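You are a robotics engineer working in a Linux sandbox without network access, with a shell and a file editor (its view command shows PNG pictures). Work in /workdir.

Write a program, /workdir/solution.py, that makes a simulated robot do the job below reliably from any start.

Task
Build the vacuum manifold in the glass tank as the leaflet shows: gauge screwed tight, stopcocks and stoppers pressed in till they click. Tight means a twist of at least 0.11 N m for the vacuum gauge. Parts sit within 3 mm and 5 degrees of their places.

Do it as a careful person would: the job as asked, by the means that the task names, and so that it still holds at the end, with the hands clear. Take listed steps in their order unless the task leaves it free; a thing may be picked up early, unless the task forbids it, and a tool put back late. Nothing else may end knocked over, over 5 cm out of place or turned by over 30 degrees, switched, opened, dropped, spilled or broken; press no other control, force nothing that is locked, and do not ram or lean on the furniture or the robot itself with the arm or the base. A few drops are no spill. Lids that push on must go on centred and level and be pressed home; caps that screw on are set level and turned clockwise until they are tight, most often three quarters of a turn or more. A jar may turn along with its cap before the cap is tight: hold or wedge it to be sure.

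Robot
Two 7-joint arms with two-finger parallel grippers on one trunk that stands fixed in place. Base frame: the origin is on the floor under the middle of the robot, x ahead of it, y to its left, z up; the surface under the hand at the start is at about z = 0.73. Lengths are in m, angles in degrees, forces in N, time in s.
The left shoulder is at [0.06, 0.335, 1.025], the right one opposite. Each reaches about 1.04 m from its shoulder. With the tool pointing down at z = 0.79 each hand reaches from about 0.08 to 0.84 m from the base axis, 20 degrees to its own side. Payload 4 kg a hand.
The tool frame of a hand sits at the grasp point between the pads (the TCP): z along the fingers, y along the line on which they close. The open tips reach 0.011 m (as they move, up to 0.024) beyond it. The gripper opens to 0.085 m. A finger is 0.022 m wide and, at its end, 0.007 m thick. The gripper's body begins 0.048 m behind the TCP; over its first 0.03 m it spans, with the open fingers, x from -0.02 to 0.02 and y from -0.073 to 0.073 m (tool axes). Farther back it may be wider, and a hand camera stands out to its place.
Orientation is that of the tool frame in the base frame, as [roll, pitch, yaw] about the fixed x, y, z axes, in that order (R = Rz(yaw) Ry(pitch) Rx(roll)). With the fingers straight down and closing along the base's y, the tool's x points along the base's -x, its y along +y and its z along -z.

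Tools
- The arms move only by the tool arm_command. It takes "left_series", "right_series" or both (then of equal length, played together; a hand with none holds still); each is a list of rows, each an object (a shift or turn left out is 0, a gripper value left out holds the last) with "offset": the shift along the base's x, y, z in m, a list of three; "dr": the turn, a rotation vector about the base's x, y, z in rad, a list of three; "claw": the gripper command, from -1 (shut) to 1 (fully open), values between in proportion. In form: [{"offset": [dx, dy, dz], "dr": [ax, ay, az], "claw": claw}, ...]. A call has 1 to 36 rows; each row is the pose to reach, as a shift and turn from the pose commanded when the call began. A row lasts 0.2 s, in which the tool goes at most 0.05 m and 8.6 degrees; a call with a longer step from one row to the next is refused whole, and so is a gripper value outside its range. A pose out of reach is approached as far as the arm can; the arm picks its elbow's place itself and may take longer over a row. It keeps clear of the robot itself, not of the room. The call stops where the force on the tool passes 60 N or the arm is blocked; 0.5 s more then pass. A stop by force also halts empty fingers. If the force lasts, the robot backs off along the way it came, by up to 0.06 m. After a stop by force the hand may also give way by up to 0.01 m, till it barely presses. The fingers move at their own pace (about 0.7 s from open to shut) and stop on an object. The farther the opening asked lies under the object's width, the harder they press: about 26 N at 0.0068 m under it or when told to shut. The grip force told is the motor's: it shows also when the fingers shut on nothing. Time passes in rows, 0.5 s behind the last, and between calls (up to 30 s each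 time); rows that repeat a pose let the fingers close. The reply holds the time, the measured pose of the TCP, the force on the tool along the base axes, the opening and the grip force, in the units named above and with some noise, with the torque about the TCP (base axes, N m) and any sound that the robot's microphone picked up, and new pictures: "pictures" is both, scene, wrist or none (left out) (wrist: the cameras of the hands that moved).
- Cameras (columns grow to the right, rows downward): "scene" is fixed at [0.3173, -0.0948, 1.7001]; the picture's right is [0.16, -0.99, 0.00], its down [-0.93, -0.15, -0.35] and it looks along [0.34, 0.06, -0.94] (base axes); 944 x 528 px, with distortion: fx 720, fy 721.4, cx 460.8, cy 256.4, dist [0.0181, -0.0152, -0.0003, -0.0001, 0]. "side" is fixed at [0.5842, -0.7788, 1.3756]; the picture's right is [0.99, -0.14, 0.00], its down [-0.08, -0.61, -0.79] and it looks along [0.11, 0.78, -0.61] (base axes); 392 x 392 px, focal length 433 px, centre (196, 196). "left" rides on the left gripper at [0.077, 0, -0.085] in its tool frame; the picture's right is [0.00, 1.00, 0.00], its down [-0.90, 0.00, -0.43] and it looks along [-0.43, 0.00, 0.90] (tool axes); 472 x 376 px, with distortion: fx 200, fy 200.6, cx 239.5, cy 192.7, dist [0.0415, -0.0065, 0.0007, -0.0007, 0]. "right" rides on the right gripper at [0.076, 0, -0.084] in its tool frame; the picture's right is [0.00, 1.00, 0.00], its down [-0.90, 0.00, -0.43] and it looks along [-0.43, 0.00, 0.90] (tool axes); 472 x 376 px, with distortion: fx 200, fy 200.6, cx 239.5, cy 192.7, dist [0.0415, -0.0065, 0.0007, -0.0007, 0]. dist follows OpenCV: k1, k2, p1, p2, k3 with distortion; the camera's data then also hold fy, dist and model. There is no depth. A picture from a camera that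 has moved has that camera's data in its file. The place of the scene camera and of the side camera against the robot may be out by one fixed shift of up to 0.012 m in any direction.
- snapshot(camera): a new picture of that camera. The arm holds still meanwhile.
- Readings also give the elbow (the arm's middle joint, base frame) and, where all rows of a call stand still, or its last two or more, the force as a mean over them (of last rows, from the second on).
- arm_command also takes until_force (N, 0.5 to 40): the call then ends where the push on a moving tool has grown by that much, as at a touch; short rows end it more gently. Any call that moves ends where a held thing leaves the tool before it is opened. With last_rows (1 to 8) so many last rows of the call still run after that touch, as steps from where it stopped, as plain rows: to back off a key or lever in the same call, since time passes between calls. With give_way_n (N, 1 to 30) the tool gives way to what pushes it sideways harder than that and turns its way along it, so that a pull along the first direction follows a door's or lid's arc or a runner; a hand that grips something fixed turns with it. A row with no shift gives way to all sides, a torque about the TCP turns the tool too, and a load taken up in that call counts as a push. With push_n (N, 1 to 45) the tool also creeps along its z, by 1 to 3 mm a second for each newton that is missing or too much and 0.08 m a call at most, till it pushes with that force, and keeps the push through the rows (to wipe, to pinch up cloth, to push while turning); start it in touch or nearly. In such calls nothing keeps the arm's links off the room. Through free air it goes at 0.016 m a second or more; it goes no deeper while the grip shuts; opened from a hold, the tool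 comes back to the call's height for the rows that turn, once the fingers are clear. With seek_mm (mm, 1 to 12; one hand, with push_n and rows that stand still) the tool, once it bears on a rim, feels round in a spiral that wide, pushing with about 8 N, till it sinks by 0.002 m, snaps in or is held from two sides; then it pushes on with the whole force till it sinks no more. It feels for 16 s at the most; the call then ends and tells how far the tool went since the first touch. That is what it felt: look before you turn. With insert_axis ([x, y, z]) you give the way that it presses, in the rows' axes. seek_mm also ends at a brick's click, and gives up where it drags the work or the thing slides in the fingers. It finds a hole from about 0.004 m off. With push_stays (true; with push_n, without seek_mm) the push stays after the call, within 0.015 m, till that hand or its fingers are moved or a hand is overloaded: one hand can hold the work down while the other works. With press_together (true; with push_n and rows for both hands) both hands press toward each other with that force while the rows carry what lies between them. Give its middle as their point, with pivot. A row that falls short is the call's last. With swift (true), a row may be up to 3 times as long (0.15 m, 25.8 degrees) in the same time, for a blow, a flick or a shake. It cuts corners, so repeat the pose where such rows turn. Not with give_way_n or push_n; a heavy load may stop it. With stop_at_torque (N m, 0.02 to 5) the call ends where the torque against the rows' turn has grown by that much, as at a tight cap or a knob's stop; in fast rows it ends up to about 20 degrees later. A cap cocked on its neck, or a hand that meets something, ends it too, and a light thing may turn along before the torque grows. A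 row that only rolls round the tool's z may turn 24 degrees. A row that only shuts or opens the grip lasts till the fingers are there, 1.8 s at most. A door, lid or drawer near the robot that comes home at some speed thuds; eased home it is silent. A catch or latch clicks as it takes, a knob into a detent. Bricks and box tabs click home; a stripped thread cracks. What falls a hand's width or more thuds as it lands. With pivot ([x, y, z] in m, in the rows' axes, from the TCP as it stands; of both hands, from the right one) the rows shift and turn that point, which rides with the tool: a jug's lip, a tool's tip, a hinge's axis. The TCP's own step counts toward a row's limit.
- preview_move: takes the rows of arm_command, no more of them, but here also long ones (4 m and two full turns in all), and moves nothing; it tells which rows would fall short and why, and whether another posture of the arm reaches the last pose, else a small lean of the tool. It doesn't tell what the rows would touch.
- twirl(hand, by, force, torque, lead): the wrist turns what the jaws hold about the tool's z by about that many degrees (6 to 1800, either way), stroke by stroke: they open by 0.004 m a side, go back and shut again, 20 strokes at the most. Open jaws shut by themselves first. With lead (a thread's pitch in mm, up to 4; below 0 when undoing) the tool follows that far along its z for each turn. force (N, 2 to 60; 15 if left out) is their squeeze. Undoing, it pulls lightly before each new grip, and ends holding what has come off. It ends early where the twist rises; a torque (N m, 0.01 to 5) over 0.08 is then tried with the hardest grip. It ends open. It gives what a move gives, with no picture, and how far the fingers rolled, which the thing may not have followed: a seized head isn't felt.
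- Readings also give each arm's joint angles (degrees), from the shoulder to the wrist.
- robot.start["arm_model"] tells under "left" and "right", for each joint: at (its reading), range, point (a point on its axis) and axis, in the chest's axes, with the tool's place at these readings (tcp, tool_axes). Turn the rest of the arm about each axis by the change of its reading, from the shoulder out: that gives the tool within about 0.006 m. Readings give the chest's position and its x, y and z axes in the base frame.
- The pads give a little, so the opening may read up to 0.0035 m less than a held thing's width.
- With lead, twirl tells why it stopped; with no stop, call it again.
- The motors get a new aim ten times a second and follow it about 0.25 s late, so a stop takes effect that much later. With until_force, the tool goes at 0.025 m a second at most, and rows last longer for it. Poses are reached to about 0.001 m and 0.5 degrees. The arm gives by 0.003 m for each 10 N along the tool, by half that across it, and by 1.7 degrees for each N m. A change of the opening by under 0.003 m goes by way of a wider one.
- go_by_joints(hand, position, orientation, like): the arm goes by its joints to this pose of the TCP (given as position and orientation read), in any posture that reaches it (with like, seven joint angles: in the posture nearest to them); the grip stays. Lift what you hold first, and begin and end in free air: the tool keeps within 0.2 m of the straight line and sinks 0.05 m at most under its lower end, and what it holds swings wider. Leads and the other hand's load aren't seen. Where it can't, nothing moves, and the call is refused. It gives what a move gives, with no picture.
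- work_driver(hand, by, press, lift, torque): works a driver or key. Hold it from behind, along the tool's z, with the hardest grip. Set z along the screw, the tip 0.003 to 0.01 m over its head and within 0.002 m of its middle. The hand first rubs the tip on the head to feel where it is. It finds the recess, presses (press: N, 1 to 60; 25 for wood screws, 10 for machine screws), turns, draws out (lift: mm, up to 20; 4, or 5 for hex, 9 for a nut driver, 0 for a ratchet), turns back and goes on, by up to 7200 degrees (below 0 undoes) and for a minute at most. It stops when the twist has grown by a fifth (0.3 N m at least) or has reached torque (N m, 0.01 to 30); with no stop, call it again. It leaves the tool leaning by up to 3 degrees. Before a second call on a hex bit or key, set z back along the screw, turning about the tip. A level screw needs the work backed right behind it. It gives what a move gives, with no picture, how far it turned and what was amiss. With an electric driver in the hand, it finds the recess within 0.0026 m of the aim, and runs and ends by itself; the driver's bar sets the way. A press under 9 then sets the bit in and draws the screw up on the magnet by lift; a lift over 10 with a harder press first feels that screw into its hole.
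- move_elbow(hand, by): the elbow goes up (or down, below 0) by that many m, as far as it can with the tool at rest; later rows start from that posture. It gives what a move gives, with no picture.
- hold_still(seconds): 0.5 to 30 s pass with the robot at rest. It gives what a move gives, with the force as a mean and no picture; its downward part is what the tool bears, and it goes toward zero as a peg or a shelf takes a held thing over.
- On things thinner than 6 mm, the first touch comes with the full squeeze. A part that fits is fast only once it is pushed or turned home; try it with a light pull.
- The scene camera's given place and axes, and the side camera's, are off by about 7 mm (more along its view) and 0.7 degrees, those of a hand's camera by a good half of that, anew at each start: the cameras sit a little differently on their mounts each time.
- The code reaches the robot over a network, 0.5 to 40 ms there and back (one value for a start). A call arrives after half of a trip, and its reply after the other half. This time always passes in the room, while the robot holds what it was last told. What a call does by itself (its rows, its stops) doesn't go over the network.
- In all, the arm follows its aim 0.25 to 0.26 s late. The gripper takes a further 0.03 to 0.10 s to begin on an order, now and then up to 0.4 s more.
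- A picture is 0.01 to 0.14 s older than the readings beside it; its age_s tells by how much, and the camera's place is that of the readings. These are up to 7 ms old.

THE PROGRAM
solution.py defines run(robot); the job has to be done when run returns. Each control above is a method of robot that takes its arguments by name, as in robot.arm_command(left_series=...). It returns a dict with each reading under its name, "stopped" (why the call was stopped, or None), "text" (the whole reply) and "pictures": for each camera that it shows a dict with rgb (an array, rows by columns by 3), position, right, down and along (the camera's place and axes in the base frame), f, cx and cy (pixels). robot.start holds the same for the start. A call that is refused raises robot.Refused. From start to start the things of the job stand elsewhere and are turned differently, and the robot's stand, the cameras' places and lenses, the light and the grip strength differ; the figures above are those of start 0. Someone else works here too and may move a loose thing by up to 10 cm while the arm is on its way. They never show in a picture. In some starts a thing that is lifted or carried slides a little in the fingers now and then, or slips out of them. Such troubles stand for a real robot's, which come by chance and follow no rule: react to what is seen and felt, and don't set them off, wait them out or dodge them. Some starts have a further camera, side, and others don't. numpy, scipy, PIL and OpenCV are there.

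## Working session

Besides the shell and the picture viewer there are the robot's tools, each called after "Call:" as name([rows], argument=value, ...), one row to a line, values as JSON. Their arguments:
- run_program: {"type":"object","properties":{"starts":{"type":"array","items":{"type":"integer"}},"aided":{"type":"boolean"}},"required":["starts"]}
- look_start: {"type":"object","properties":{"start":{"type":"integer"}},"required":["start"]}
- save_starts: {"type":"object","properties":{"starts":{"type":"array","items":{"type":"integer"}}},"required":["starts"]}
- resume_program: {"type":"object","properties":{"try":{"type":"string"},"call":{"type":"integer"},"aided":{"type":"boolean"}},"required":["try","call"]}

Start 0 reads:
time_s: 0.0
left_position: [0.4369, 0.1424, 1.0959]
left_orientation: [-179.9, 0.0, -180.0]
left_ft_force: [-0.2, -1.1, 0.6]
left_wrist_torque: [0.0, -0.03, -0.01]
left_grip_width: 0.0853
left_grasp_force: 0.1
left_joint angles: [-3.5, 19.7, -43.4, 78.9, 13.4, 86.6, 141.0]
left_elbow: [0.1978, 0.3453, 1.4222]
right_position: [0.4598, -0.29, 1.0526]
right_orientation: [180.0, 0.0, -180.0]
right_ft_force: [-0.2, 0.4, -0.8]
right_wrist_torque: [0.01, -0.03, 0.0]
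right_grip_width: 0.0853
right_grasp_force: 0.0
right_joint angles: [-43.2, 35.6, -84.3, 88.7, 35.5, 87.7, 138.6]
right_elbow: [0.2273, -0.5024, 1.374]
chest position: [0.0001, -0.0002, 1.0248]
chest axes: [[1.0, 0.0004, 0.0], [-0.0004, 1.0, 0.0], [0.0, 0.0, 1.0]]
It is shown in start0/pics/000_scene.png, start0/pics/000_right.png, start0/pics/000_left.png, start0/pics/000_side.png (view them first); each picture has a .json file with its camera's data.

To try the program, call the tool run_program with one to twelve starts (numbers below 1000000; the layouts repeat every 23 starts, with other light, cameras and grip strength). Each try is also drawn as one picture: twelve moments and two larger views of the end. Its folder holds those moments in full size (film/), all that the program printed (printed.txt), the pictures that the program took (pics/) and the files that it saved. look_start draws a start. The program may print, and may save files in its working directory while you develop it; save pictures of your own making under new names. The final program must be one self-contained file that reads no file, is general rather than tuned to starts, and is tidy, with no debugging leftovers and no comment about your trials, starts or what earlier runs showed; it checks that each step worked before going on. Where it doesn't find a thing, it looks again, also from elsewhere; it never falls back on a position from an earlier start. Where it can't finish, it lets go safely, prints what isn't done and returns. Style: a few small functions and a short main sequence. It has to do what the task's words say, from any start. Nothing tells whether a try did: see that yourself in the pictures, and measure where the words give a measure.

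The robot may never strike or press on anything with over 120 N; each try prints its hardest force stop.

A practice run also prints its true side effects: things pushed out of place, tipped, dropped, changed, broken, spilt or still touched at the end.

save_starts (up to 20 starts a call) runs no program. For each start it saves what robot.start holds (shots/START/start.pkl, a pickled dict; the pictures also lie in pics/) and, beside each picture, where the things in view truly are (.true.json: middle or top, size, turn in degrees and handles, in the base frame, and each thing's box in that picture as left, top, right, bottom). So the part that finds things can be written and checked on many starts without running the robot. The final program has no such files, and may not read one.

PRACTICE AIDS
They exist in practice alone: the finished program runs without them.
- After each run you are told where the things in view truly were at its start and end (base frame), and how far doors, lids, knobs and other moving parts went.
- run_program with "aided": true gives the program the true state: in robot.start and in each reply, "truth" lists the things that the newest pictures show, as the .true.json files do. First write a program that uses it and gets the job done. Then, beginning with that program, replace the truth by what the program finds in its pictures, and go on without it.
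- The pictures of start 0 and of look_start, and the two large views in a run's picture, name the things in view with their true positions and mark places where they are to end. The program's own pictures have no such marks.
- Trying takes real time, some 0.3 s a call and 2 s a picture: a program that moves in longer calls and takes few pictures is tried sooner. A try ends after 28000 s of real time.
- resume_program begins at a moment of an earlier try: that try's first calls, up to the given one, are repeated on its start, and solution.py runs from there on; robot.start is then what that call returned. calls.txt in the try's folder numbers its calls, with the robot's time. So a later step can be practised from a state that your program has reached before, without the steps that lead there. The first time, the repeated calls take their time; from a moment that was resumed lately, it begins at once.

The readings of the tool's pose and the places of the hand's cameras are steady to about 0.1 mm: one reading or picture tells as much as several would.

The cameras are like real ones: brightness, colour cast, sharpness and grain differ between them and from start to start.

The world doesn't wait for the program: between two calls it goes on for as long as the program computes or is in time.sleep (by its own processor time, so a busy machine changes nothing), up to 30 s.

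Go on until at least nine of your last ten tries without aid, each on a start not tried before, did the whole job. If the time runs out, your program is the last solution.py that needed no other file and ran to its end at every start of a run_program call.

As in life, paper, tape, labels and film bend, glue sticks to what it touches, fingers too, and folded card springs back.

```bash
cd /workdir; ls -laR . | head -50; cat start0/pics/*.json; nproc; free -g
```

```text
.:
total 16
drwxr-xr-x  4 agent agent 4096 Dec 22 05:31 .
drwxr-xr-x 22 root  root  4096 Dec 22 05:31 ..
drwxr-xr-x  2 agent agent 4096 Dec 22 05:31 pics
drwxr-xr-x  3 agent agent 4096 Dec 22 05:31 start0

./pics:
total 8
drwxr-xr-x 2 agent agent 4096 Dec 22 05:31 .
drwxr-xr-x 4 agent agent 4096 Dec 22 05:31 ..

./start0:
total 12
drwxr-xr-x 3 agent agent 4096 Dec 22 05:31 .
drwxr-xr-x 4 agent agent 4096 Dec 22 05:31 ..
drwxr-xr-x 2 agent agent 4096 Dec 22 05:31 pics

./start0/pics:
total 1424
drwxr-xr-x 2 agent agent   4096 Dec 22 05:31 .
drwxr-xr-x 3 agent agent   4096 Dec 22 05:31 ..
-rw-r--r-- 1 agent agent    275 Jan  1  1970 000_left.json
-rw-r--r-- 1 agent agent 250857 Jan  1  1970 000_left.png
-rw-r--r-- 1 agent agent    276 Jan  1  1970 000_right.json
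-rw-r--r-- 1 agent agent 247581 Jan  1  1970 000_right.png
-rw-r--r-- 1 agent agent    278 Jan  1  1970 000_scene.json
-rw-r--r-- 1 agent agent 675096 Jan  1  1970 000_scene.png
-rw-r--r-- 1 agent agent    198 Jan  1  1970 000_side.json
-rw-r--r-- 1 agent agent 250055 Jan  1  1970 000_side.png
{"position": [0.3603, 0.1421, 1.1806], "right": [0.0007, 1.0, -0.0033], "down": [0.9026, 0.0007, 0.4306], "along": [0.4306, -0.0033, -0.9026], "f": 200.0, "cx": 239.5, "cy": 192.7, "fy": 200.6, "dist": [0.0415, -0.0065, 0.0007, -0.0007, 0], "model": "radial", "age_s": 0.027}{"position": [0.3833, -0.2906, 1.1366], "right": [0.0001, 1.0, -0.0013], "down": [0.9024, 0.0004, 0.4308], "along": [0.4308, -0.0012, -0.9024], "f": 200.0, "cx": 239.5, "cy": 192.7, "fy": 200.6, "dist": [0.0415, -0.0065, 0.0007, -0.0007, 0], "model": "radial", "age_s": 0.041}{"position": [0.3173, -0.0948, 1.7001], "right": [0.1608, -0.987, 0.0], "down": [-0.9264, -0.1509, -0.3451], "along": [0.3406, 0.0555, -0.9386], "f": 720.0, "cx": 460.8, "cy": 256.4, "fy": 721.4, "dist": [0.0181, -0.0152, -0.0003, -0.0001, 0], "model": "radial", "age_s": 0.024}{"position": [0.5842, -0.7788, 1.3756], "right": [0.9906, -0.1368, 0.0], "down": [-0.0841, -0.609, -0.7887], "along": [0.1079, 0.7813, -0.6148], "f": 433.3, "cx": 196.0, "cy": 196.0, "age_s": 0.026}2
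               total        used        free      shared  buff/cache   available
Mem:               3           0           3           0           0           3
Swap:              0           0           0
```

View /workdir/start0/pics/000_scene.png

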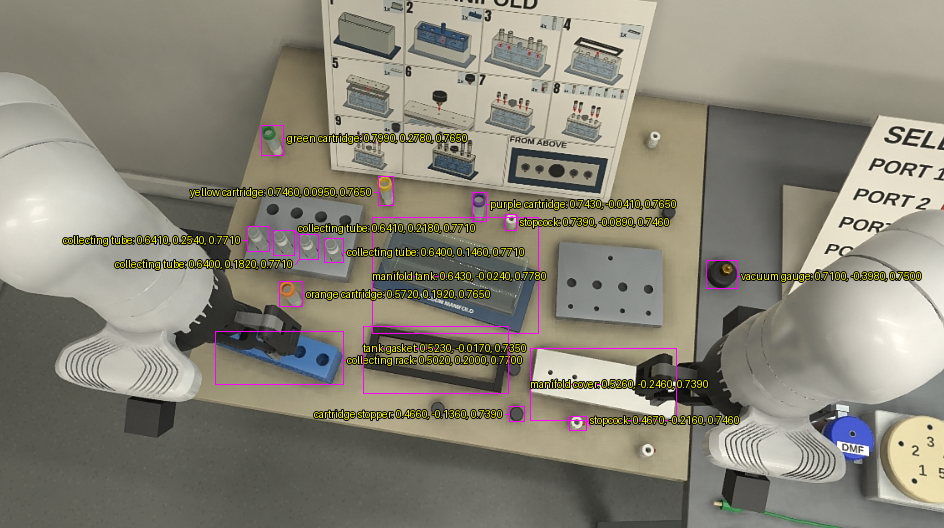

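View /workdir/start0/pics/000_right.png

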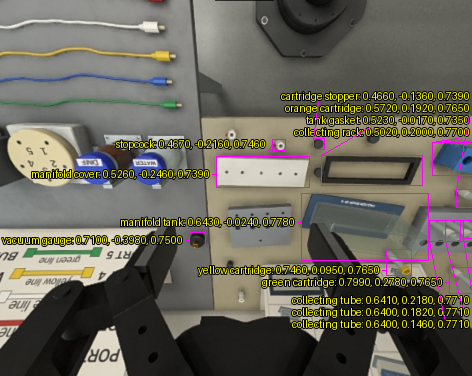

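View /workdir/start0/pics/000_left.png

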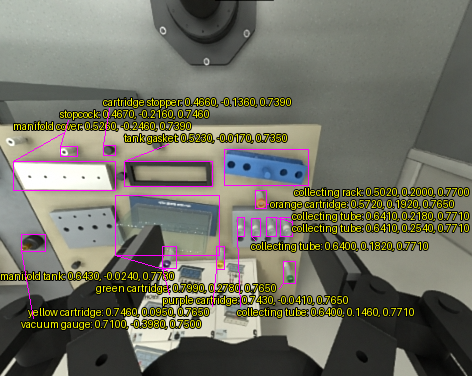

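View /workdir/start0/pics/000_side.png

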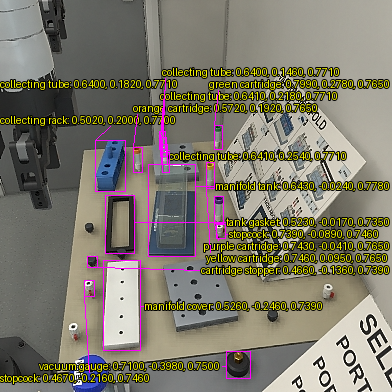

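Call:
save_starts(starts=[0,1,2,3,4,5,6,7,8,9,10,11,12,13,14,15,16,17,18,19])

```text
shots/0: start.pkl, pics/000_scene.true.json, pics/000_right.true.json, pics/000_left.true.json, pics/000_side.true.json
shots/1: start.pkl, pics/000_scene.true.json, pics/000_right.true.json, pics/000_left.true.json, pics/000_side.true.json
shots/2: start.pkl, pics/000_scene.true.json, pics/000_right.true.json, pics/000_left.true.json, pics/000_side.true.json
shots/3: start.pkl, pics/000_scene.true.json, pics/000_right.true.json, pics/000_left.true.json, pics/000_side.true.json
shots/4: start.pkl, pics/000_scene.true.json, pics/000_right.true.json, pics/000_left.true.json, pics/000_side.true.json
shots/5: start.pkl, pics/000_scene.true.json, pics/000_right.true.json, pics/000_left.true.json, pics/000_side.true.json
shots/6: start.pkl, pics/000_scene.true.json, pics/000_right.true.json, pics/000_left.true.json, pics/000_side.true.json
shots/7: start.pkl, pics/000_scene.true.json, pics/000_right.true.json, pics/000_left.true.json, pics/000_side.true.json
shots/8: start.pkl, pics/000_scene.true.json, pics/000_right.true.json, pics/000_left.true.json, pics/000_side.true.json
shots/9: start.pkl, pics/000_scene.true.json, pics/000_right.true.json, pics/000_left.true.json, pics/000_side.true.json
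shots/10: start.pkl, pics/000_scene.true.json, pics/000_right.true.json, pics/000_left.true.json, pics/000_side.true.json
shots/11: start.pkl, pics/000_scene.true.json, pics/000_right.true.json, pics/000_left.true.json, pics/000_side.true.json
shots/12: start.pkl, pics/000_scene.true.json, pics/000_right.true.json, pics/000_left.true.json, pics/000_side.true.json
shots/13: start.pkl, pics/000_scene.true.json, pics/000_right.true.json, pics/000_left.true.json, pics/000_side.true.json
shots/14: start.pkl, pics/000_scene.true.json, pics/000_right.true.json, pics/000_left.true.json, pics/000_side.true.json
shots/15: start.pkl, pics/000_scene.true.json, pics/000_right.true.json, pics/000_left.true.json, pics/000_side.true.json
shots/16: start.pkl, pics/000_scene.true.json, pics/000_right.true.json, pics/000_left.true.json, pics/000_side.true.json
shots/17: start.pkl, pics/000_scene.true.json, pics/000_right.true.json, pics/000_left.true.json, pics/000_side.true.json
shots/18: start.pkl, pics/000_scene.true.json, pics/000_right.true.json, pics/000_left.true.json, pics/000_side.true.json
shots/19: start.pkl, pics/000_scene.true.json, pics/000_right.true.json, pics/000_left.true.json, pics/000_side.true.json
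```

Call:
save_starts(starts=[20,21,22])

```text
shots/20: start.pkl, pics/000_scene.true.json, pics/000_right.true.json, pics/000_left.true.json, pics/000_side.true.json
shots/21: start.pkl, pics/000_scene.true.json, pics/000_right.true.json, pics/000_left.true.json, pics/000_side.true.json
shots/22: start.pkl, pics/000_scene.true.json, pics/000_right.true.json, pics/000_left.true.json, pics/000_side.true.json
```

```bash
cd /workdir; ls shots/0/pics shots/1/pics; cat shots/0/pics/000_scene.true.json; echo; python3 -c "
import pickle
d=pickle.load(open('shots/0/start.pkl','rb'))
for k,v in d.items():
    if k=='pictures':
        for c,p in v.items(): print(c,{kk:(vv if kk!='rgb' else vv.shape) for kk,vv in p.items()})
    else: print(k,repr(v))
"; python3 -V; pip list 2>/dev/null
```

```text
shots/0/pics:
000_left.json
000_left.png
000_left.true.json
000_right.json
000_right.png
000_right.true.json
000_scene.json
000_scene.png
000_scene.true.json
000_side.json
000_side.png
000_side.true.json

shots/1/pics:
000_left.json
000_left.png
000_left.true.json
000_right.json
000_right.png
000_right.true.json
000_scene.json
000_scene.png
000_scene.true.json
000_side.json
000_side.png
000_side.true.json
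{"time_s": 0.0, "things": [{"name": "manifold tank", "centre": [0.643, -0.024, 0.778], "size": [0.22, 0.096, 0.096], "yaw": -98.0, "tilt": 0, "foot_top_z": [0.73, 0.826], "box": [372, 217, 538, 333]}, {"name": "collecting rack", "centre": [0.502, 0.2, 0.77], "size": [0.173, 0.043, 0.081], "yaw": -99.0, "tilt": 0, "foot_top_z": [0.73, 0.811], "box": [215, 331, 343, 384]}, {"name": "tank gasket", "centre": [0.523, -0.017, 0.735], "size": [0.19, 0.06, 0.011], "yaw": -91.0, "tilt": 0, "foot_top_z": [0.73, 0.741], "box": [363, 326, 508, 393]}, {"name": "manifold cover", "centre": [0.526, -0.246, 0.739], "size": [0.19, 0.06, 0.018], "yaw": -91.0, "tilt": 0, "foot_top_z": [0.73, 0.748], "box": [530, 348, 676, 420]}, {"name": "collecting tube", "centre": [0.641, 0.254, 0.771], "size": [0.016, 0.016, 0.075], "yaw": -90.0, "tilt": 0, "foot_top_z": [0.734, 0.809], "box": [247, 226, 269, 251]}, {"name": "orange cartridge", "centre": [0.572, 0.192, 0.765], "size": [0.02, 0.02, 0.07], "yaw": -163.0, "tilt": 0, "foot_top_z": [0.73, 0.8], "box": [279, 281, 302, 306]}, {"name": "collecting tube", "centre": [0.641, 0.218, 0.771], "size": [0.016, 0.016, 0.075], "yaw": -90.0, "tilt": 0, "foot_top_z": [0.734, 0.809], "box": [273, 230, 294, 255]}, {"name": "green cartridge", "centre": [0.799, 0.278, 0.765], "size": [0.02, 0.02, 0.07], "yaw": 44.0, "tilt": 0, "foot_top_z": [0.73, 0.8], "box": [261, 125, 283, 155]}, {"name": "collecting tube", "centre": [0.64, 0.182, 0.771], "size": [0.016, 0.016, 0.075], "yaw": -90.0, "tilt": 0, "foot_top_z": [0.734, 0.809], "box": [299, 234, 318, 259]}, {"name": "purple cartridge", "centre": [0.743, -0.041, 0.765], "size": [0.02, 0.02, 0.07], "yaw": -9.0, "tilt": 0, "foot_top_z": [0.73, 0.8], "box": [472, 192, 486, 221]}, {"name": "collecting tube", "centre":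 [0.64, 0.146, 0.771], "size": [0.016, 0.016, 0.075], "yaw": -90.0, "tilt": 0, "foot_top_z": [0.734, 0.809], "box": [324, 238, 343, 262]}, {"name": "yellow cartridge", "centre": [0.746, 0.095, 0.765], "size": [0.02, 0.02, 0.07], "yaw": 1.0, "tilt": 0, "foot_top_z": [0.73, 0.8], "box": [378, 176, 393, 205]}, {"name": "vacuum gauge", "centre": [0.71, -0.398, 0.75], "size": [0.038, 0.038, 0.04], "yaw": 113.0, "tilt": 180, "foot_top_z": [0.73, 0.77], "box": [706, 260, 737, 288]}, {"name": "stopcock", "centre": [0.467, -0.216, 0.746], "size": [0.015, 0.02, 0.033], "yaw": 11.0, "tilt": 0, "foot_top_z": [0.73, 0.763], "box": [569, 416, 586, 430]}, {"name": "cartridge stopper", "centre": [0.466, -0.136, 0.739], "size": [0.018, 0.018, 0.019], "yaw": 100.0, "tilt": 0, "foot_top_z": [0.73, 0.749], "box": [509, 406, 524, 421]}, {"name": "stopcock", "centre": [0.739, -0.089, 0.746], "size": [0.015, 0.02, 0.033], "yaw": 108.0, "tilt": 0, "foot_top_z": [0.73, 0.763], "box": [505, 214, 516, 230]}]}
stopped None
text 'time_s: 0.0\nleft_position: [0.4369, 0.1424, 1.0959]\nleft_orientation: [-179.9, 0.0, -180.0]\nleft_ft_force: [-0.2, -1.1, 0.6]\nleft_wrist_torque: [0.0, -0.03, -0.01]\nleft_grip_width: 0.0853\nleft_grasp_force: 0.1\nleft_joint angles: [-3.5, 19.7, -43.4, 78.9, 13.4, 86.6, 141.0]\nleft_elbow: [0.1978, 0.3453, 1.4222]\nright_position: [0.4598, -0.29, 1.0526]\nright_orientation: [180.0, 0.0, -180.0]\nright_ft_force: [-0.2, 0.4, -0.8]\nright_wrist_torque: [0.01, -0.03, 0.0]\nright_grip_width: 0.0853\nright_grasp_force: 0.0\nright_joint angles: [-43.2, 35.6, -84.3, 88.7, 35.5, 87.7, 138.6]\nright_elbow: [0.2273, -0.5024, 1.374]\nchest position: [0.0001, -0.0002, 1.0248]\nchest axes: [[1.0, 0.0004, 0.0], [-0.0004, 1.0, 0.0], [0.0, 0.0, 1.0]]'
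time_s 0.0
left_position [0.4369, 0.1424, 1.0959]
left_orientation [-179.9, 0.0, -180.0]
left_ft_force [-0.2, -1.1, 0.6]
left_wrist_torque [0.0, -0.03, -0.01]
left_grip_width 0.0853
left_grasp_force 0.1
left_joint angles [-3.5, 19.7, -43.4, 78.9, 13.4, 86.6, 141.0]
left_elbow [0.1978, 0.3453, 1.4222]
right_position [0.4598, -0.29, 1.0526]
right_orientation [180.0, 0.0, -180.0]
right_ft_force [-0.2, 0.4, -0.8]
right_wrist_torque [0.01, -0.03, 0.0]
right_grip_width 0.0853
right_grasp_force 0.0
right_joint angles [-43.2, 35.6, -84.3, 88.7, 35.5, 87.7, 138.6]
right_elbow [0.2273, -0.5024, 1.374]
chest position [0.0001, -0.0002, 1.0248]
chest axes [[1.0, 0.0004, 0.0], [-0.0004, 1.0, 0.0], [0.0, 0.0, 1.0]]
scene {'position': array([ 0.3173, -0.0948,  1.7001]), 'right': array([ 0.1608, -0.987 ,  0.    ]), 'down': array([-0.9264, -0.1509, -0.3451]), 'along': array([ 0.3406,  0.0555, -0.9386]), 'f': 720.0, 'cx': 460.8, 'cy': 256.4, 'fy': 721.4, 'dist': array([ 0.0181, -0.0152, -0.0003, -0.0001,  0.    ]), 'model': 'radial', 'age_s': 0.024, 'rgb': (528, 944, 3)}
right {'position': array([ 0.3833, -0.2906,  1.1366]), 'right': array([ 1.0e-04,  1.0e+00, -1.3e-03]), 'down': array([9.024e-01, 4.000e-04, 4.308e-01]), 'along': array([ 0.4308, -0.0012, -0.9024]), 'f': 200.0, 'cx': 239.5, 'cy': 192.7, 'fy': 200.6, 'dist': array([ 0.0415, -0.0065,  0.0007, -0.0007,  0.    ]), 'model': 'radial', 'age_s': 0.041, 'rgb': (376, 472, 3)}
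left {'position': array([0.3603, 0.1421, 1.1806]), 'right': array([ 7.0e-04,  1.0e+00, -3.3e-03]), 'down': array([9.026e-01, 7.000e-04, 4.306e-01]), 'along': array([ 0.4306, -0.0033, -0.9026]), 'f': 200.0, 'cx': 239.5, 'cy': 192.7, 'fy': 200.6, 'dist': array([ 0.0415, -0.0065,  0.0007, -0.0007,  0.    ]), 'model': 'radial', 'age_s': 0.027, 'rgb': (376, 472, 3)}
side {'position': array([ 0.5842, -0.7788,  1.3756]), 'right': array([ 0.9906, -0.1368,  0.    ]), 'down': array([-0.0841, -0.609 , -0.7887]), 'along': array([ 0.1079,  0.7813, -0.6148]), 'f': 433.3, 'cx': 196.0, 'cy': 196.0, 'age_s': 0.026, 'rgb': (392, 392, 3)}
arm_model {'left': {'at': [-3.48, 19.71, -43.4, 78.86, 13.37, 86.56, 141.05], 'range': [[-175.0, 175.0], [-126.0, 126.0], [-175.0, 175.0], [2.0, 145.0], [-175.0, 175.0], [-117.0, 117.0], [-175.0, 175.0]], 'point': [[0.06, 0.33, -0.1284], [0.0597, 0.3354, 0.0], [0.1301, 0.346, 0.1981], [0.1971, 0.3455, 0.3976], [0.355, 0.2097, 0.3868], [0.4371, 0.143, 0.3806], [0.437, 0.1426, 0.2132]], 'axis': [[0.0, 0.0, -1.0], [-0.0608, 0.9982, 0.0], [0.3367, 0.0205, 0.9414], [0.6015, 0.7645, -0.2317], [0.7759, -0.6282, -0.0586], [0.6292, 0.7772, -0.001], [0.0005, -0.0017, -1.0]], 'slides': [False, False, False, False, False, False, False], 'tcp': [0.4371, 0.1423, 0.0711], 'tool_axes': [[-1.0, 0.0007, -0.0005], [0.0007, 1.0, -0.0017], [0.0005, -0.0017, -1.0]]}, 'right': {'at': [-43.22, 35.62, -84.34, 88.66, 35.47, 87.75, 138.61], 'range': [[-175.0, 175.0], [-126.0, 126.0], [-175.0, 175.0], [2.0, 145.0], [-175.0, 175.0], [-117.0, 117.0], [-175.0, 175.0]], 'point': [[0.06, -0.33, -0.1284], [0.0563, -0.3339, 0.0], [0.1412, -0.4225, 0.171], [0.2272, -0.5024, 0.3457], [0.3801, -0.3607, 0.3414], [0.4594, -0.2906, 0.3373], [0.4594, -0.2904, 0.1699]], 'axis': [[0.0, 0.0, 1.0], [0.6849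, 0.7287, 0.0], [-0.4244, 0.3989, -0.8129], [-0.5219, 0.6259, 0.5796], [-0.7496, -0.6607, 0.0384], [-0.6612, 0.7502, -0.0003], [-0.0008, -0.0003, 1.0]], 'slides': [False, False, False, False, False, False, False], 'tcp': [0.4595, -0.2903, 0.0278], 'tool_axes': [[-1.0, 0.0, -0.0008], [0.0, 1.0, 0.0003], [0.0008, 0.0003, -1.0]]}}
Python 3.13.15
```

View /workdir/pics/a.png

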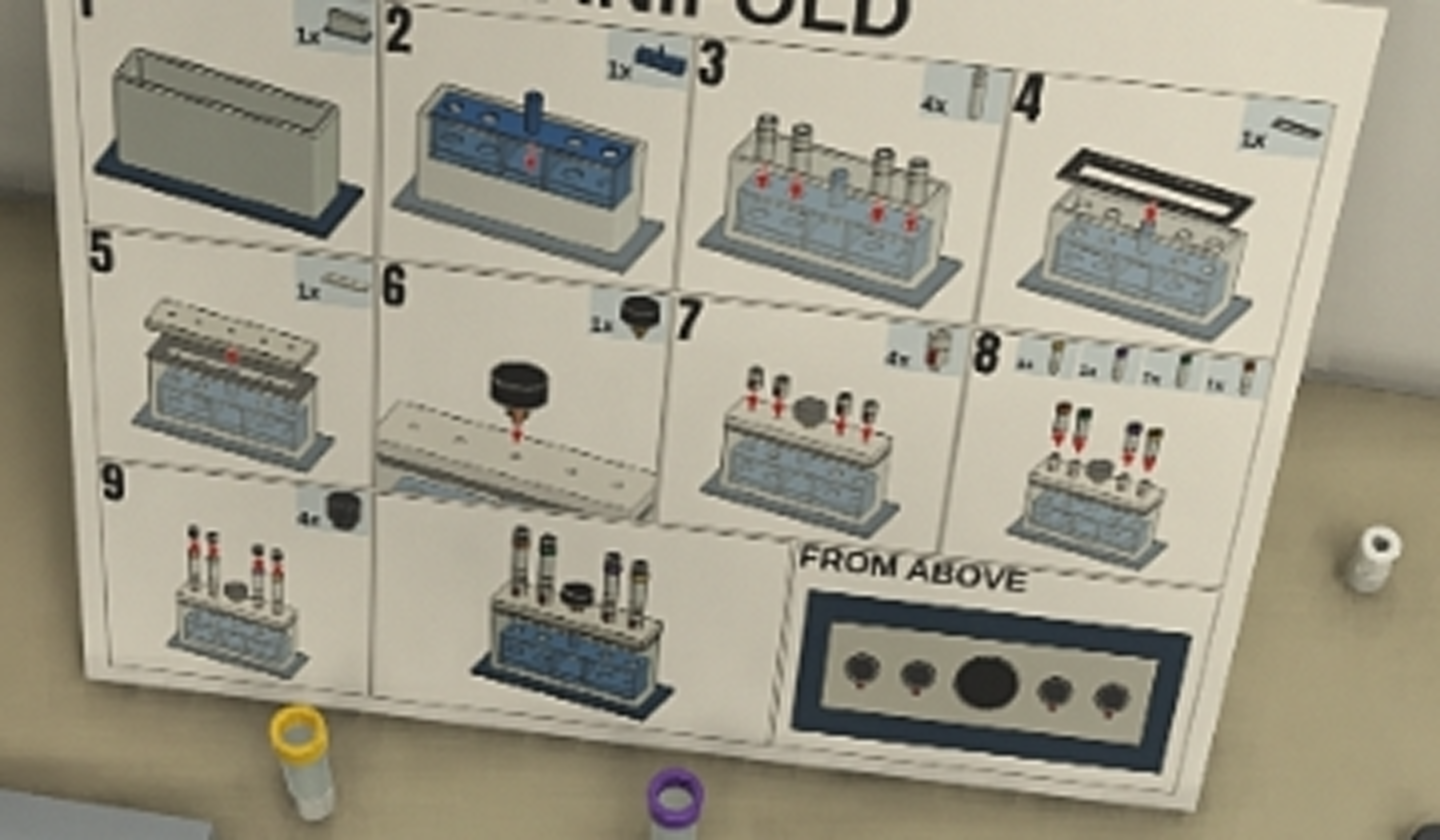

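View /workdir/pics/b.png

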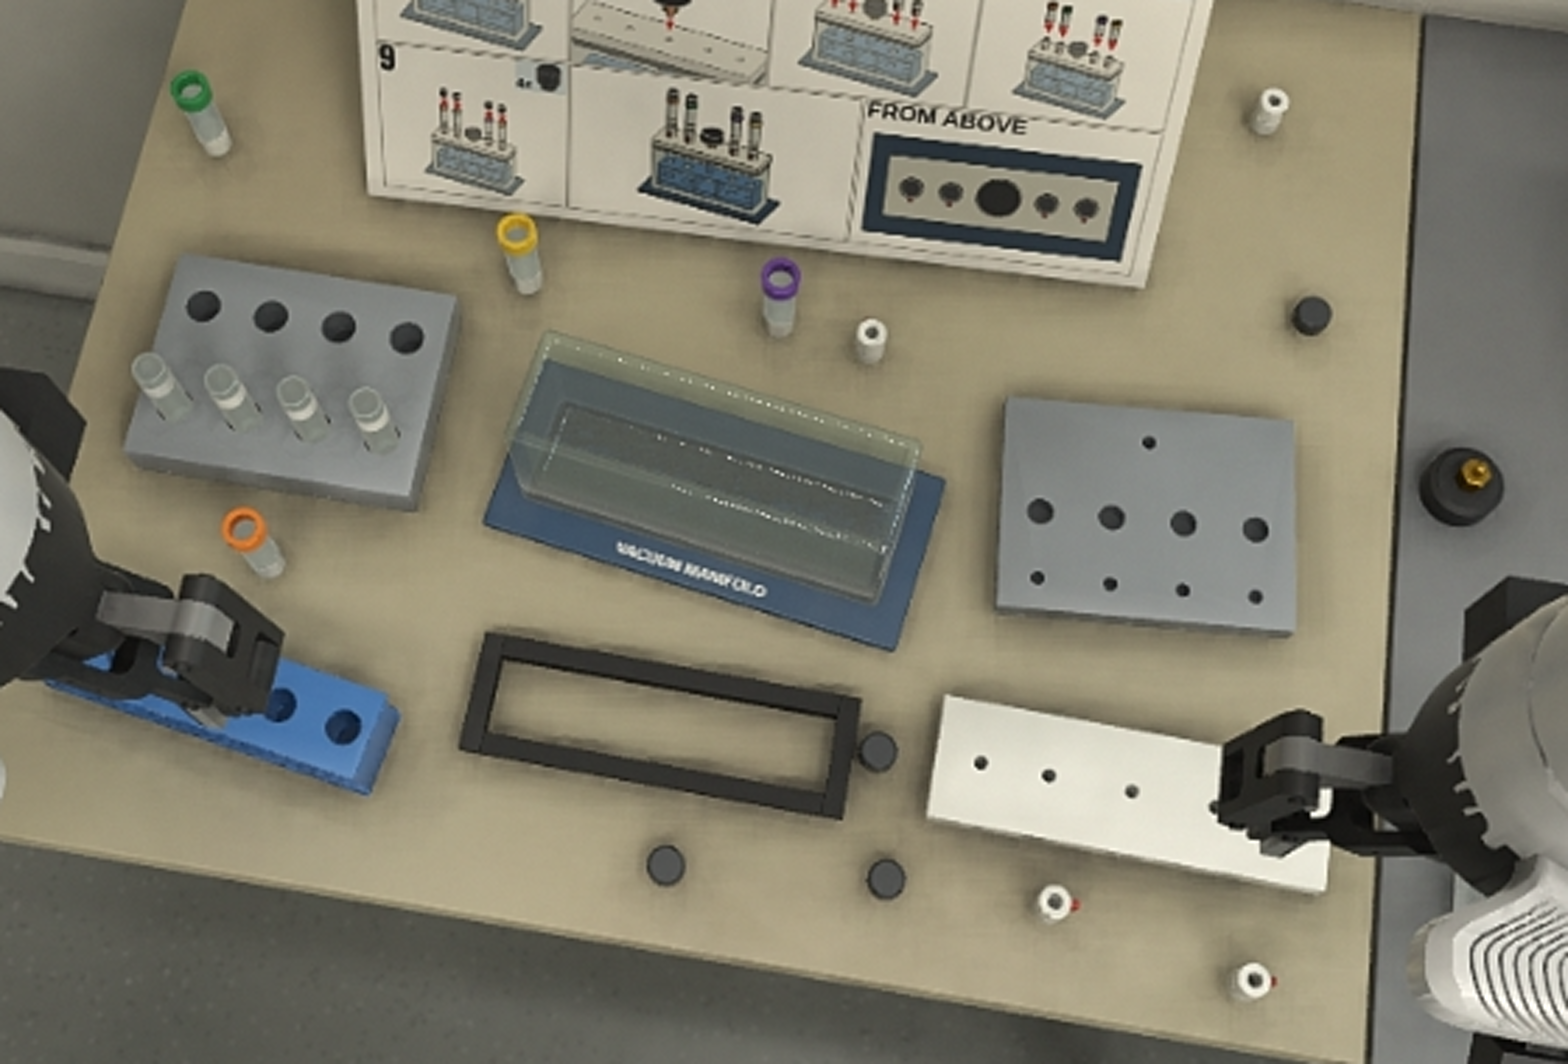

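```bash
cd /workdir; cat > /tmp/ls.py <<'E'
import json,glob,pickle
for s in range(23):
    th={}
    for c in ['scene','left','right','side']:
        try: d=json.load(open(f'shots/{s}/pics/000_{c}.true.json'))
        except: continue
        for t in d['things']:
            th[(t['name'],tuple(t['centre']))]=t
    d=pickle.load(open(f'shots/{s}/start.pkl','rb'))
    print('---',s,list(d['pictures']),d['left_position'],d['right_position'],d['chest position'],d['pictures']['scene']['position'])
    for k,t in sorted(th.items()):
        ex={a:b for a,b in t.items() if a not in('name','centre','size','yaw','tilt','foot_top_z','box')}
        print('   ',t['name'][:18].ljust(18),t['centre'],t['yaw'],t['tilt'],t['foot_top_z'],ex or '')
E
python3 /tmp/ls.py | head -150
python3 -c "
import cv2,numpy as np
for k in range(4):
    ims=[cv2.imread(f'shots/{s}/pics/000_scene.png') for s in range(k*6,min(23,k*6+6))]
    print([i.shape for i in ims])
    ims=[cv2.resize(i,(944,528)) for i in ims]
    while len(ims)<6: ims.append(ims[0]*0)
    cv2.imwrite(f'pics/m{k}.png',np.vstack([np.hstack(ims[i:i+2]) for i in (0,2,4)]))
"
```

```text
--- 0 ['scene', 'right', 'left', 'side'] [0.4369, 0.1424, 1.0959] [0.4598, -0.29, 1.0526] [0.0001, -0.0002, 1.0248] [ 0.3173 -0.0948  1.7001]
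    cartridge stopper  [0.466, -0.136, 0.739] 100.0 0 [0.73, 0.749] 
    collecting rack    [0.502, 0.2, 0.77] -99.0 0 [0.73, 0.811] 
    collecting tube    [0.64, 0.146, 0.771] -90.0 0 [0.734, 0.809] 
    collecting tube    [0.64, 0.182, 0.771] -90.0 0 [0.734, 0.809] 
    collecting tube    [0.641, 0.218, 0.771] -90.0 0 [0.734, 0.809] 
    collecting tube    [0.641, 0.254, 0.771] -90.0 0 [0.734, 0.809] 
    green cartridge    [0.799, 0.278, 0.765] 44.0 0 [0.73, 0.8] 
    manifold cover     [0.526, -0.246, 0.739] -91.0 0 [0.73, 0.748] 
    manifold tank      [0.643, -0.024, 0.778] -98.0 0 [0.73, 0.826] 
    orange cartridge   [0.572, 0.192, 0.765] -163.0 0 [0.73, 0.8] 
    purple cartridge   [0.743, -0.041, 0.765] -9.0 0 [0.73, 0.8] 
    stopcock           [0.467, -0.216, 0.746] 11.0 0 [0.73, 0.763] 
    stopcock           [0.739, -0.089, 0.746] 108.0 0 [0.73, 0.763] 
    tank gasket        [0.523, -0.017, 0.735] -91.0 0 [0.73, 0.741] 
    vacuum gauge       [0.71, -0.398, 0.75] 113.0 180 [0.73, 0.77] 
    yellow cartridge   [0.746, 0.095, 0.765] 1.0 0 [0.73, 0.8] 
--- 1 ['scene', 'right', 'left', 'side'] [0.5259, 0.3418, 0.9964] [0.4425, -0.125, 1.0992] [0.0, 0.0001, 1.0248] [0.3422 0.0061 1.6834]
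    cartridge stopper  [0.562, 0.079, 0.739] 23.0 0 [0.73, 0.749] 
    collecting rack    [0.574, 0.334, 0.77] -95.0 0 [0.73, 0.811] 
    collecting tube    [0.726, 0.409, 0.771] -86.0 0 [0.734, 0.809] 
    collecting tube    [0.728, 0.373, 0.771] -86.0 0 [0.734, 0.809] 
    collecting tube    [0.731, 0.337, 0.771] -86.0 0 [0.734, 0.809] 
    collecting tube    [0.733, 0.301, 0.771] -86.0 0 [0.734, 0.809] 
    green cartridge    [0.661, 0.404, 0.765] -149.0 0 [0.73, 0.8] 
    manifold cover     [0.545, -0.13, 0.739] -81.0 0 [0.73, 0.748] 
    manifold tank      [0.686, 0.151, 0.778] -92.0 0 [0.73, 0.826] 
    orange cartridge   [0.488, 0.406, 0.765] 49.0 0 [0.73, 0.8] 
    purple cartridge   [0.502, 0.256, 0.765] -135.0 0 [0.73, 0.8] 
    stopcock           [0.665, -0.002, 0.746] -18.0 0 [0.73, 0.763] 
    stopcock           [0.803, 0.15, 0.746] -99.0 0 [0.73, 0.763] 
    tank gasket        [0.569, 0.095, 0.735] -90.0 0 [0.73, 0.741] 
    vacuum gauge       [0.871, -0.145, 0.75] 31.0 0 [0.73, 0.77] 
    yellow cartridge   [0.507, 0.354, 0.765] -130.0 0 [0.73, 0.8] 
--- 2 ['scene', 'right', 'left', 'side'] [0.4915, 0.2316, 1.0651] [0.5011, -0.2112, 1.0465] [-0.0, 0.0001, 1.0247] [ 0.8439 -0.0207  1.7471]
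    cartridge stopper  [0.549, 0.159, 0.739] -149.0 0 [0.73, 0.749] 
    collecting rack    [0.489, 0.234, 0.77] -90.0 0 [0.73, 0.811] 
    collecting tube    [0.645, 0.301, 0.771] -87.0 0 [0.734, 0.809] 
    collecting tube    [0.647, 0.265, 0.771] -87.0 0 [0.734, 0.809] 
    collecting tube    [0.649, 0.23, 0.771] -87.0 0 [0.734, 0.809] 
    collecting tube    [0.65, 0.194, 0.771] -87.0 0 [0.734, 0.809] 
    green cartridge    [0.794, 0.318, 0.765] 107.0 0 [0.73, 0.8] 
    manifold cover     [0.52, -0.195, 0.739] -90.0 0 [0.73, 0.748] 
    manifold tank      [0.654, 0.044, 0.778] -86.0 0 [0.73, 0.826] 
    orange cartridge   [0.859, 0.316, 0.765] 148.0 0 [0.73, 0.8] 
    purple cartridge   [0.553, 0.25, 0.765] 173.0 0 [0.73, 0.8] 
    stopcock           [0.765, -0.311, 0.746] 65.0 0 [0.73, 0.763] 
    stopcock           [0.817, -0.212, 0.746] 176.0 0 [0.73, 0.763] 
    tank gasket        [0.534, 0.022, 0.735] -99.0 0 [0.73, 0.741] 
    vacuum gauge       [0.604, -0.313, 0.75] -97.0 0 [0.73, 0.77] 
    yellow cartridge   [0.588, 0.303, 0.765] -115.0 0 [0.73, 0.8] 
--- 3 ['scene', 'right', 'left', 'side'] [0.5183, 0.2542, 1.0263] [0.5297, -0.2293, 1.0059] [0.0001, -0.0001, 1.0248] [ 0.3663 -0.0567  1.7635]
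    cartridge stopper  [0.542, -0.14, 0.739] 7.0 0 [0.73, 0.749] 
    collecting rack    [0.403, 0.112, 0.77] 82.0 0 [0.73, 0.811] 
    collecting tube    [0.462, 0.245, 0.771] -46.0 0 [0.734, 0.809] 
    collecting tube    [0.487, 0.219, 0.771] -46.0 0 [0.734, 0.809] 
    collecting tube    [0.512, 0.193, 0.771] -46.0 0 [0.734, 0.809] 
    collecting tube    [0.537, 0.167, 0.771] -46.0 0 [0.734, 0.809] 
    green cartridge    [0.46, 0.326, 0.765] -144.0 0 [0.73, 0.8] 
    manifold cover     [0.718, -0.194, 0.739] -45.0 0 [0.73, 0.748] 
    manifold tank      [0.662, 0.069, 0.778] -52.0 0 [0.73, 0.826] 
    orange cartridge   [0.529, 0.337, 0.765] 175.0 0 [0.73, 0.8] 
    purple cartridge   [0.595, 0.39, 0.765] 104.0 0 [0.73, 0.8] 
    stopcock           [0.51, -0.087, 0.746] -155.0 0 [0.73, 0.763] 
    stopcock           [0.855, 0.02, 0.746] -153.0 0 [0.73, 0.763] 
    tank gasket        [0.566, -0.011, 0.735] -39.0 0 [0.73, 0.741] 
    vacuum gauge       [0.816, -0.183, 0.75] -136.0 0 [0.73, 0.77] 
    yellow cartridge   [0.669, 0.19, 0.765] 122.0 0 [0.73, 0.8] 
--- 4 ['scene', 'right', 'left', 'side'] [0.5524, 0.3642, 1.0088] [0.5194, -0.1593, 1.0202] [0.0001, 0.0, 1.0246] [0.4401 0.0881 1.729 ]
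    cartridge stopper  [0.617, 0.039, 0.739] 43.0 0 [0.73, 0.749] 
    collecting rack    [0.559, 0.297, 0.77] -78.0 0 [0.73, 0.811] 
    collecting tube    [0.712, 0.246, 0.771] -99.0 0 [0.734, 0.809] 
    collecting tube    [0.718, 0.282, 0.771] -99.0 0 [0.734, 0.809] 
    collecting tube    [0.723, 0.317, 0.771] -99.0 0 [0.734, 0.809] 
    collecting tube    [0.729, 0.353, 0.771] -99.0 0 [0.734, 0.809] 
    green cartridge    [0.472, 0.308, 0.765] 40.0 0 [0.73, 0.8] 
    manifold cover     [0.57, -0.145, 0.739] -90.0 0 [0.73, 0.748] 
    manifold tank      [0.703, 0.084, 0.778] -91.0 0 [0.73, 0.826] 
    orange cartridge   [0.927, 0.336, 0.765] 146.0 0 [0.73, 0.8] 
    purple cartridge   [0.628, 0.324, 0.765] -61.0 0 [0.73, 0.8] 
    stopcock           [0.513, -0.22, 0.746] 28.0 0 [0.73, 0.763] 
    stopcock           [0.794, -0.004, 0.746] -46.0 0 [0.73, 0.763] 
    tank gasket        [0.558, 0.093, 0.735] -94.0 0 [0.73, 0.741] 
    vacuum gauge       [0.64, -0.141, 0.746] -80.0 65 [0.717, 0.774] 
    yellow cartridge   [0.623, 0.119, 0.765] -99.0 0 [0.73, 0.8] 
--- 5 ['scene', 'right', 'left', 'side'] [0.5463, 0.3694, 1.0069] [0.5154, -0.1725, 1.0094] [0.0001, -0.0001, 1.0247] [0.3978 0.0362 1.7668]
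    cartridge stopper  [0.797, 0.047, 0.739] 137.0 0 [0.73, 0.749] 
    collecting rack    [0.563, 0.248, 0.77] 75.0 0 [0.73, 0.811] 
    collecting tube    [0.722, 0.176, 0.771] -91.0 0 [0.734, 0.809] 
    collecting tube    [0.722, 0.212, 0.771] -91.0 0 [0.734, 0.809] 
    collecting tube    [0.723, 0.248, 0.771] -91.0 0 [0.734, 0.809] 
    collecting tube    [0.723, 0.284, 0.771] -91.0 0 [0.734, 0.809] 
    green cartridge    [0.809, 0.113, 0.765] 28.0 0 [0.73, 0.8] 
    manifold cover     [0.584, -0.183, 0.739] -90.0 0 [0.73, 0.748] 
    manifold tank      [0.705, 0.027, 0.778] -90.0 0 [0.73, 0.826] 
    orange cartridge   [0.644, 0.293, 0.765] 46.0 0 [0.73, 0.8] 
    purple cartridge   [0.8, -0.062, 0.765] -9.0 0 [0.73, 0.8] 
    stopcock           [0.69, -0.177, 0.753] -179.0 0 [0.737, 0.77] 
    stopcock           [0.867, -0.245, 0.746] 57.0 0 [0.73, 0.763] 
    tank gasket        [0.554, 0.025, 0.735] -94.0 0 [0.73, 0.741] 
    vacuum gauge       [0.605, -0.016, 0.75] 41.0 0 [0.73, 0.77] 
    yellow cartridge   [0.796, 0.362, 0.738] -5.0 92 [0.724, 0.752] 
--- 6 ['scene', 'right', 'left', 'side'] [0.4665, 0.2792, 1.0868] [0.4268, -0.1713, 1.0916] [0.0001, -0.0002, 1.0246] [0.3838 0.0671 1.7292]
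    cartridge stopper  [0.487, -0.132, 0.739] 58.0 0 [0.73, 0.749] 
    collecting rack    [0.513, 0.238, 0.77] 176.0 0 [0.73, 0.811] 
    collecting tube    [0.65, 0.204, 0.771] -92.0 0 [0.734, 0.809] 
    collecting tube    [0.652, 0.24, 0.771] -92.0 0 [0.734, 0.809] 
    collecting tube    [0.653, 0.276, 0.771] -92.0 0 [0.734, 0.809] 
    collecting tube    [0.654, 0.312, 0.771] -92.0 0 [0.734, 0.809] 
    green cartridge    [0.549, 0.333, 0.765] -126.0 0 [0.73, 0.8] 
    manifold cover     [0.473, -0.267, 0.739] 104.0 0 [0.73, 0.748] 
    manifold tank      [0.655, 0.027, 0.778] -90.0 0 [0.73, 0.826] 
    orange cartridge   [0.766, 0.202, 0.765] -5.0 0 [0.73, 0.8] 
    purple cartridge   [0.761, 0.126, 0.765] -153.0 0 [0.73, 0.8] 
    stopcock           [0.572, -0.059, 0.746] -8.0 0 [0.73, 0.763] 
    stopcock           [0.647, -0.285, 0.746] -26.0 0 [0.73, 0.763] 
    tank gasket        [0.482, 0.08, 0.735] -108.0 0 [0.73, 0.741] 
    vacuum gauge       [0.75, -0.138, 0.75] 75.0 0 [0.73, 0.77] 
    yellow cartridge   [0.754, -0.038, 0.765] -92.0 0 [0.73, 0.8] 
--- 7 ['scene', 'right', 'left', 'side'] [0.5145, 0.1751, 1.0413] [0.5105, -0.1859, 1.0341] [0.0001, -0.0001, 1.0249] [0.8448 0.0276 1.7414]
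    cartridge stopper  [0.516, -0.088, 0.739] -179.0 90 [0.726, 0.751] 
    collecting rack    [0.538, 0.23, 0.77] -94.0 0 [0.73, 0.811] 
    collecting tube    [0.669, 0.299, 0.771] -89.0 0 [0.734, 0.809] 
    collecting tube    [0.67, 0.227, 0.771] -89.0 0 [0.734, 0.809] 
    collecting tube    [0.67, 0.263, 0.771] -89.0 0 [0.734, 0.809] 
    collecting tube    [0.671, 0.191, 0.771] -89.0 0 [0.734, 0.809] 
    green cartridge    [0.594, 0.319, 0.765] 53.0 0 [0.73, 0.8] 
    manifold cover     [0.52, -0.195, 0.739] -90.0 0 [0.73, 0.748] 
    manifold tank      [0.695, 0.036, 0.778] 97.0 0 [0.73, 0.826] 
    orange cartridge   [0.598, 0.267, 0.765] -76.0 0 [0.73, 0.8] 
    purple cartridge   [0.604, 0.156, 0.765] -3.0 0 [0.73, 0.8] 
    stopcock           [0.45, 0.008, 0.746] -127.0 0 [0.73, 0.763] 
    stopcock           [0.583, -0.21, 0.746] 21.0 0 [0.73, 0.763] 
    tank gasket        [0.52, 0.027, 0.735] -90.0 0 [0.73, 0.741] 
    vacuum gauge       [0.578, 0.002, 0.749] 90.0 90 [0.723, 0.775] 
    yellow cartridge   [0.439, 0.16, 0.765] -6.0 0 [0.73, 0.8] 
--- 8 ['scene', 'right', 'left', 'side'] [0.4231, 0.1801, 1.0656] [0.4424, -0.1257, 1.0406] [0.0001, -0.0001, 1.0249] [0.4007 0.0953 1.7356]
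    cartridge stopper  [0.471, -0.006, 0.739] 68.0 0 [0.73, 0.749] 
    collecting rack    [0.527, 0.328, 0.77] 3.0 0 [0.73, 0.811] 
    collecting tube    [0.66, 0.191, 0.771] -91.0 0 [0.734, 0.809] 
    collecting tube    [0.66, 0.227, 0.771] -91.0 0 [0.734, 0.809] 
    collecting tube    [0.66, 0.263, 0.771] -91.0 0 [0.734, 0.809] 
    collecting tube    [0.661, 0.299, 0.771] -91.0 0 [0.734, 0.809] 
    green cartridge    [0.585, 0.273, 0.765] 85.0 0 [0.73, 0.8] 
    manifold cover     [0.508, -0.268, 0.739] 80.0 0 [0.73, 0.748] 
    manifold tank      [0.646, 0.044, 0.778] -89.0 0 [0.73, 0.826] 
    orange cartridge   [0.58, 0.23, 0.765] 157.0 0 [0.73, 0.8] 
    purple cartridge   [0.877, 0.322, 0.765] 168.0 0 [0.73, 0.8] 
    stopcock           [0.453, 0.078, 0.746] 34.0 0 [0.73, 0.763] 
    stopcock           [0.454, -0.098, 0.746] -57.0 0 [0.73, 0.763] 
[(528, 944, 3), (528, 944, 3), (528, 944, 3), (528, 944, 3), (528, 944, 3), (528, 944, 3)]
[(528, 944, 3), (528, 944, 3), (528, 944, 3), (528, 944, 3), (528, 944, 3), (528, 944, 3)]
[(528, 944, 3), (528, 944, 3), (528, 944, 3), (528, 944, 3), (528, 944, 3), (528, 944, 3)]
[(528, 944, 3), (528, 944, 3), (528, 944, 3), (528, 944, 3), (528, 944, 3)]Traceback (most recent call last):
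  File "/tmp/ls.py", line 13, in <module>
    print('   ',t['name'][:18].ljust(18),t['centre'],t['yaw'],t['tilt'],t['foot_top_z'],ex or '')
    ~~~~~^^^^^^^^^^^^^^^^^^^^^^^^^^^^^^^^^^^^^^^^^^^^^^^^^^^^^^^^^^^^^^^^^^^^^^^^^^^^^^^^^^^^^^^^
BrokenPipeError: [Errno 32] Broken pipe
```

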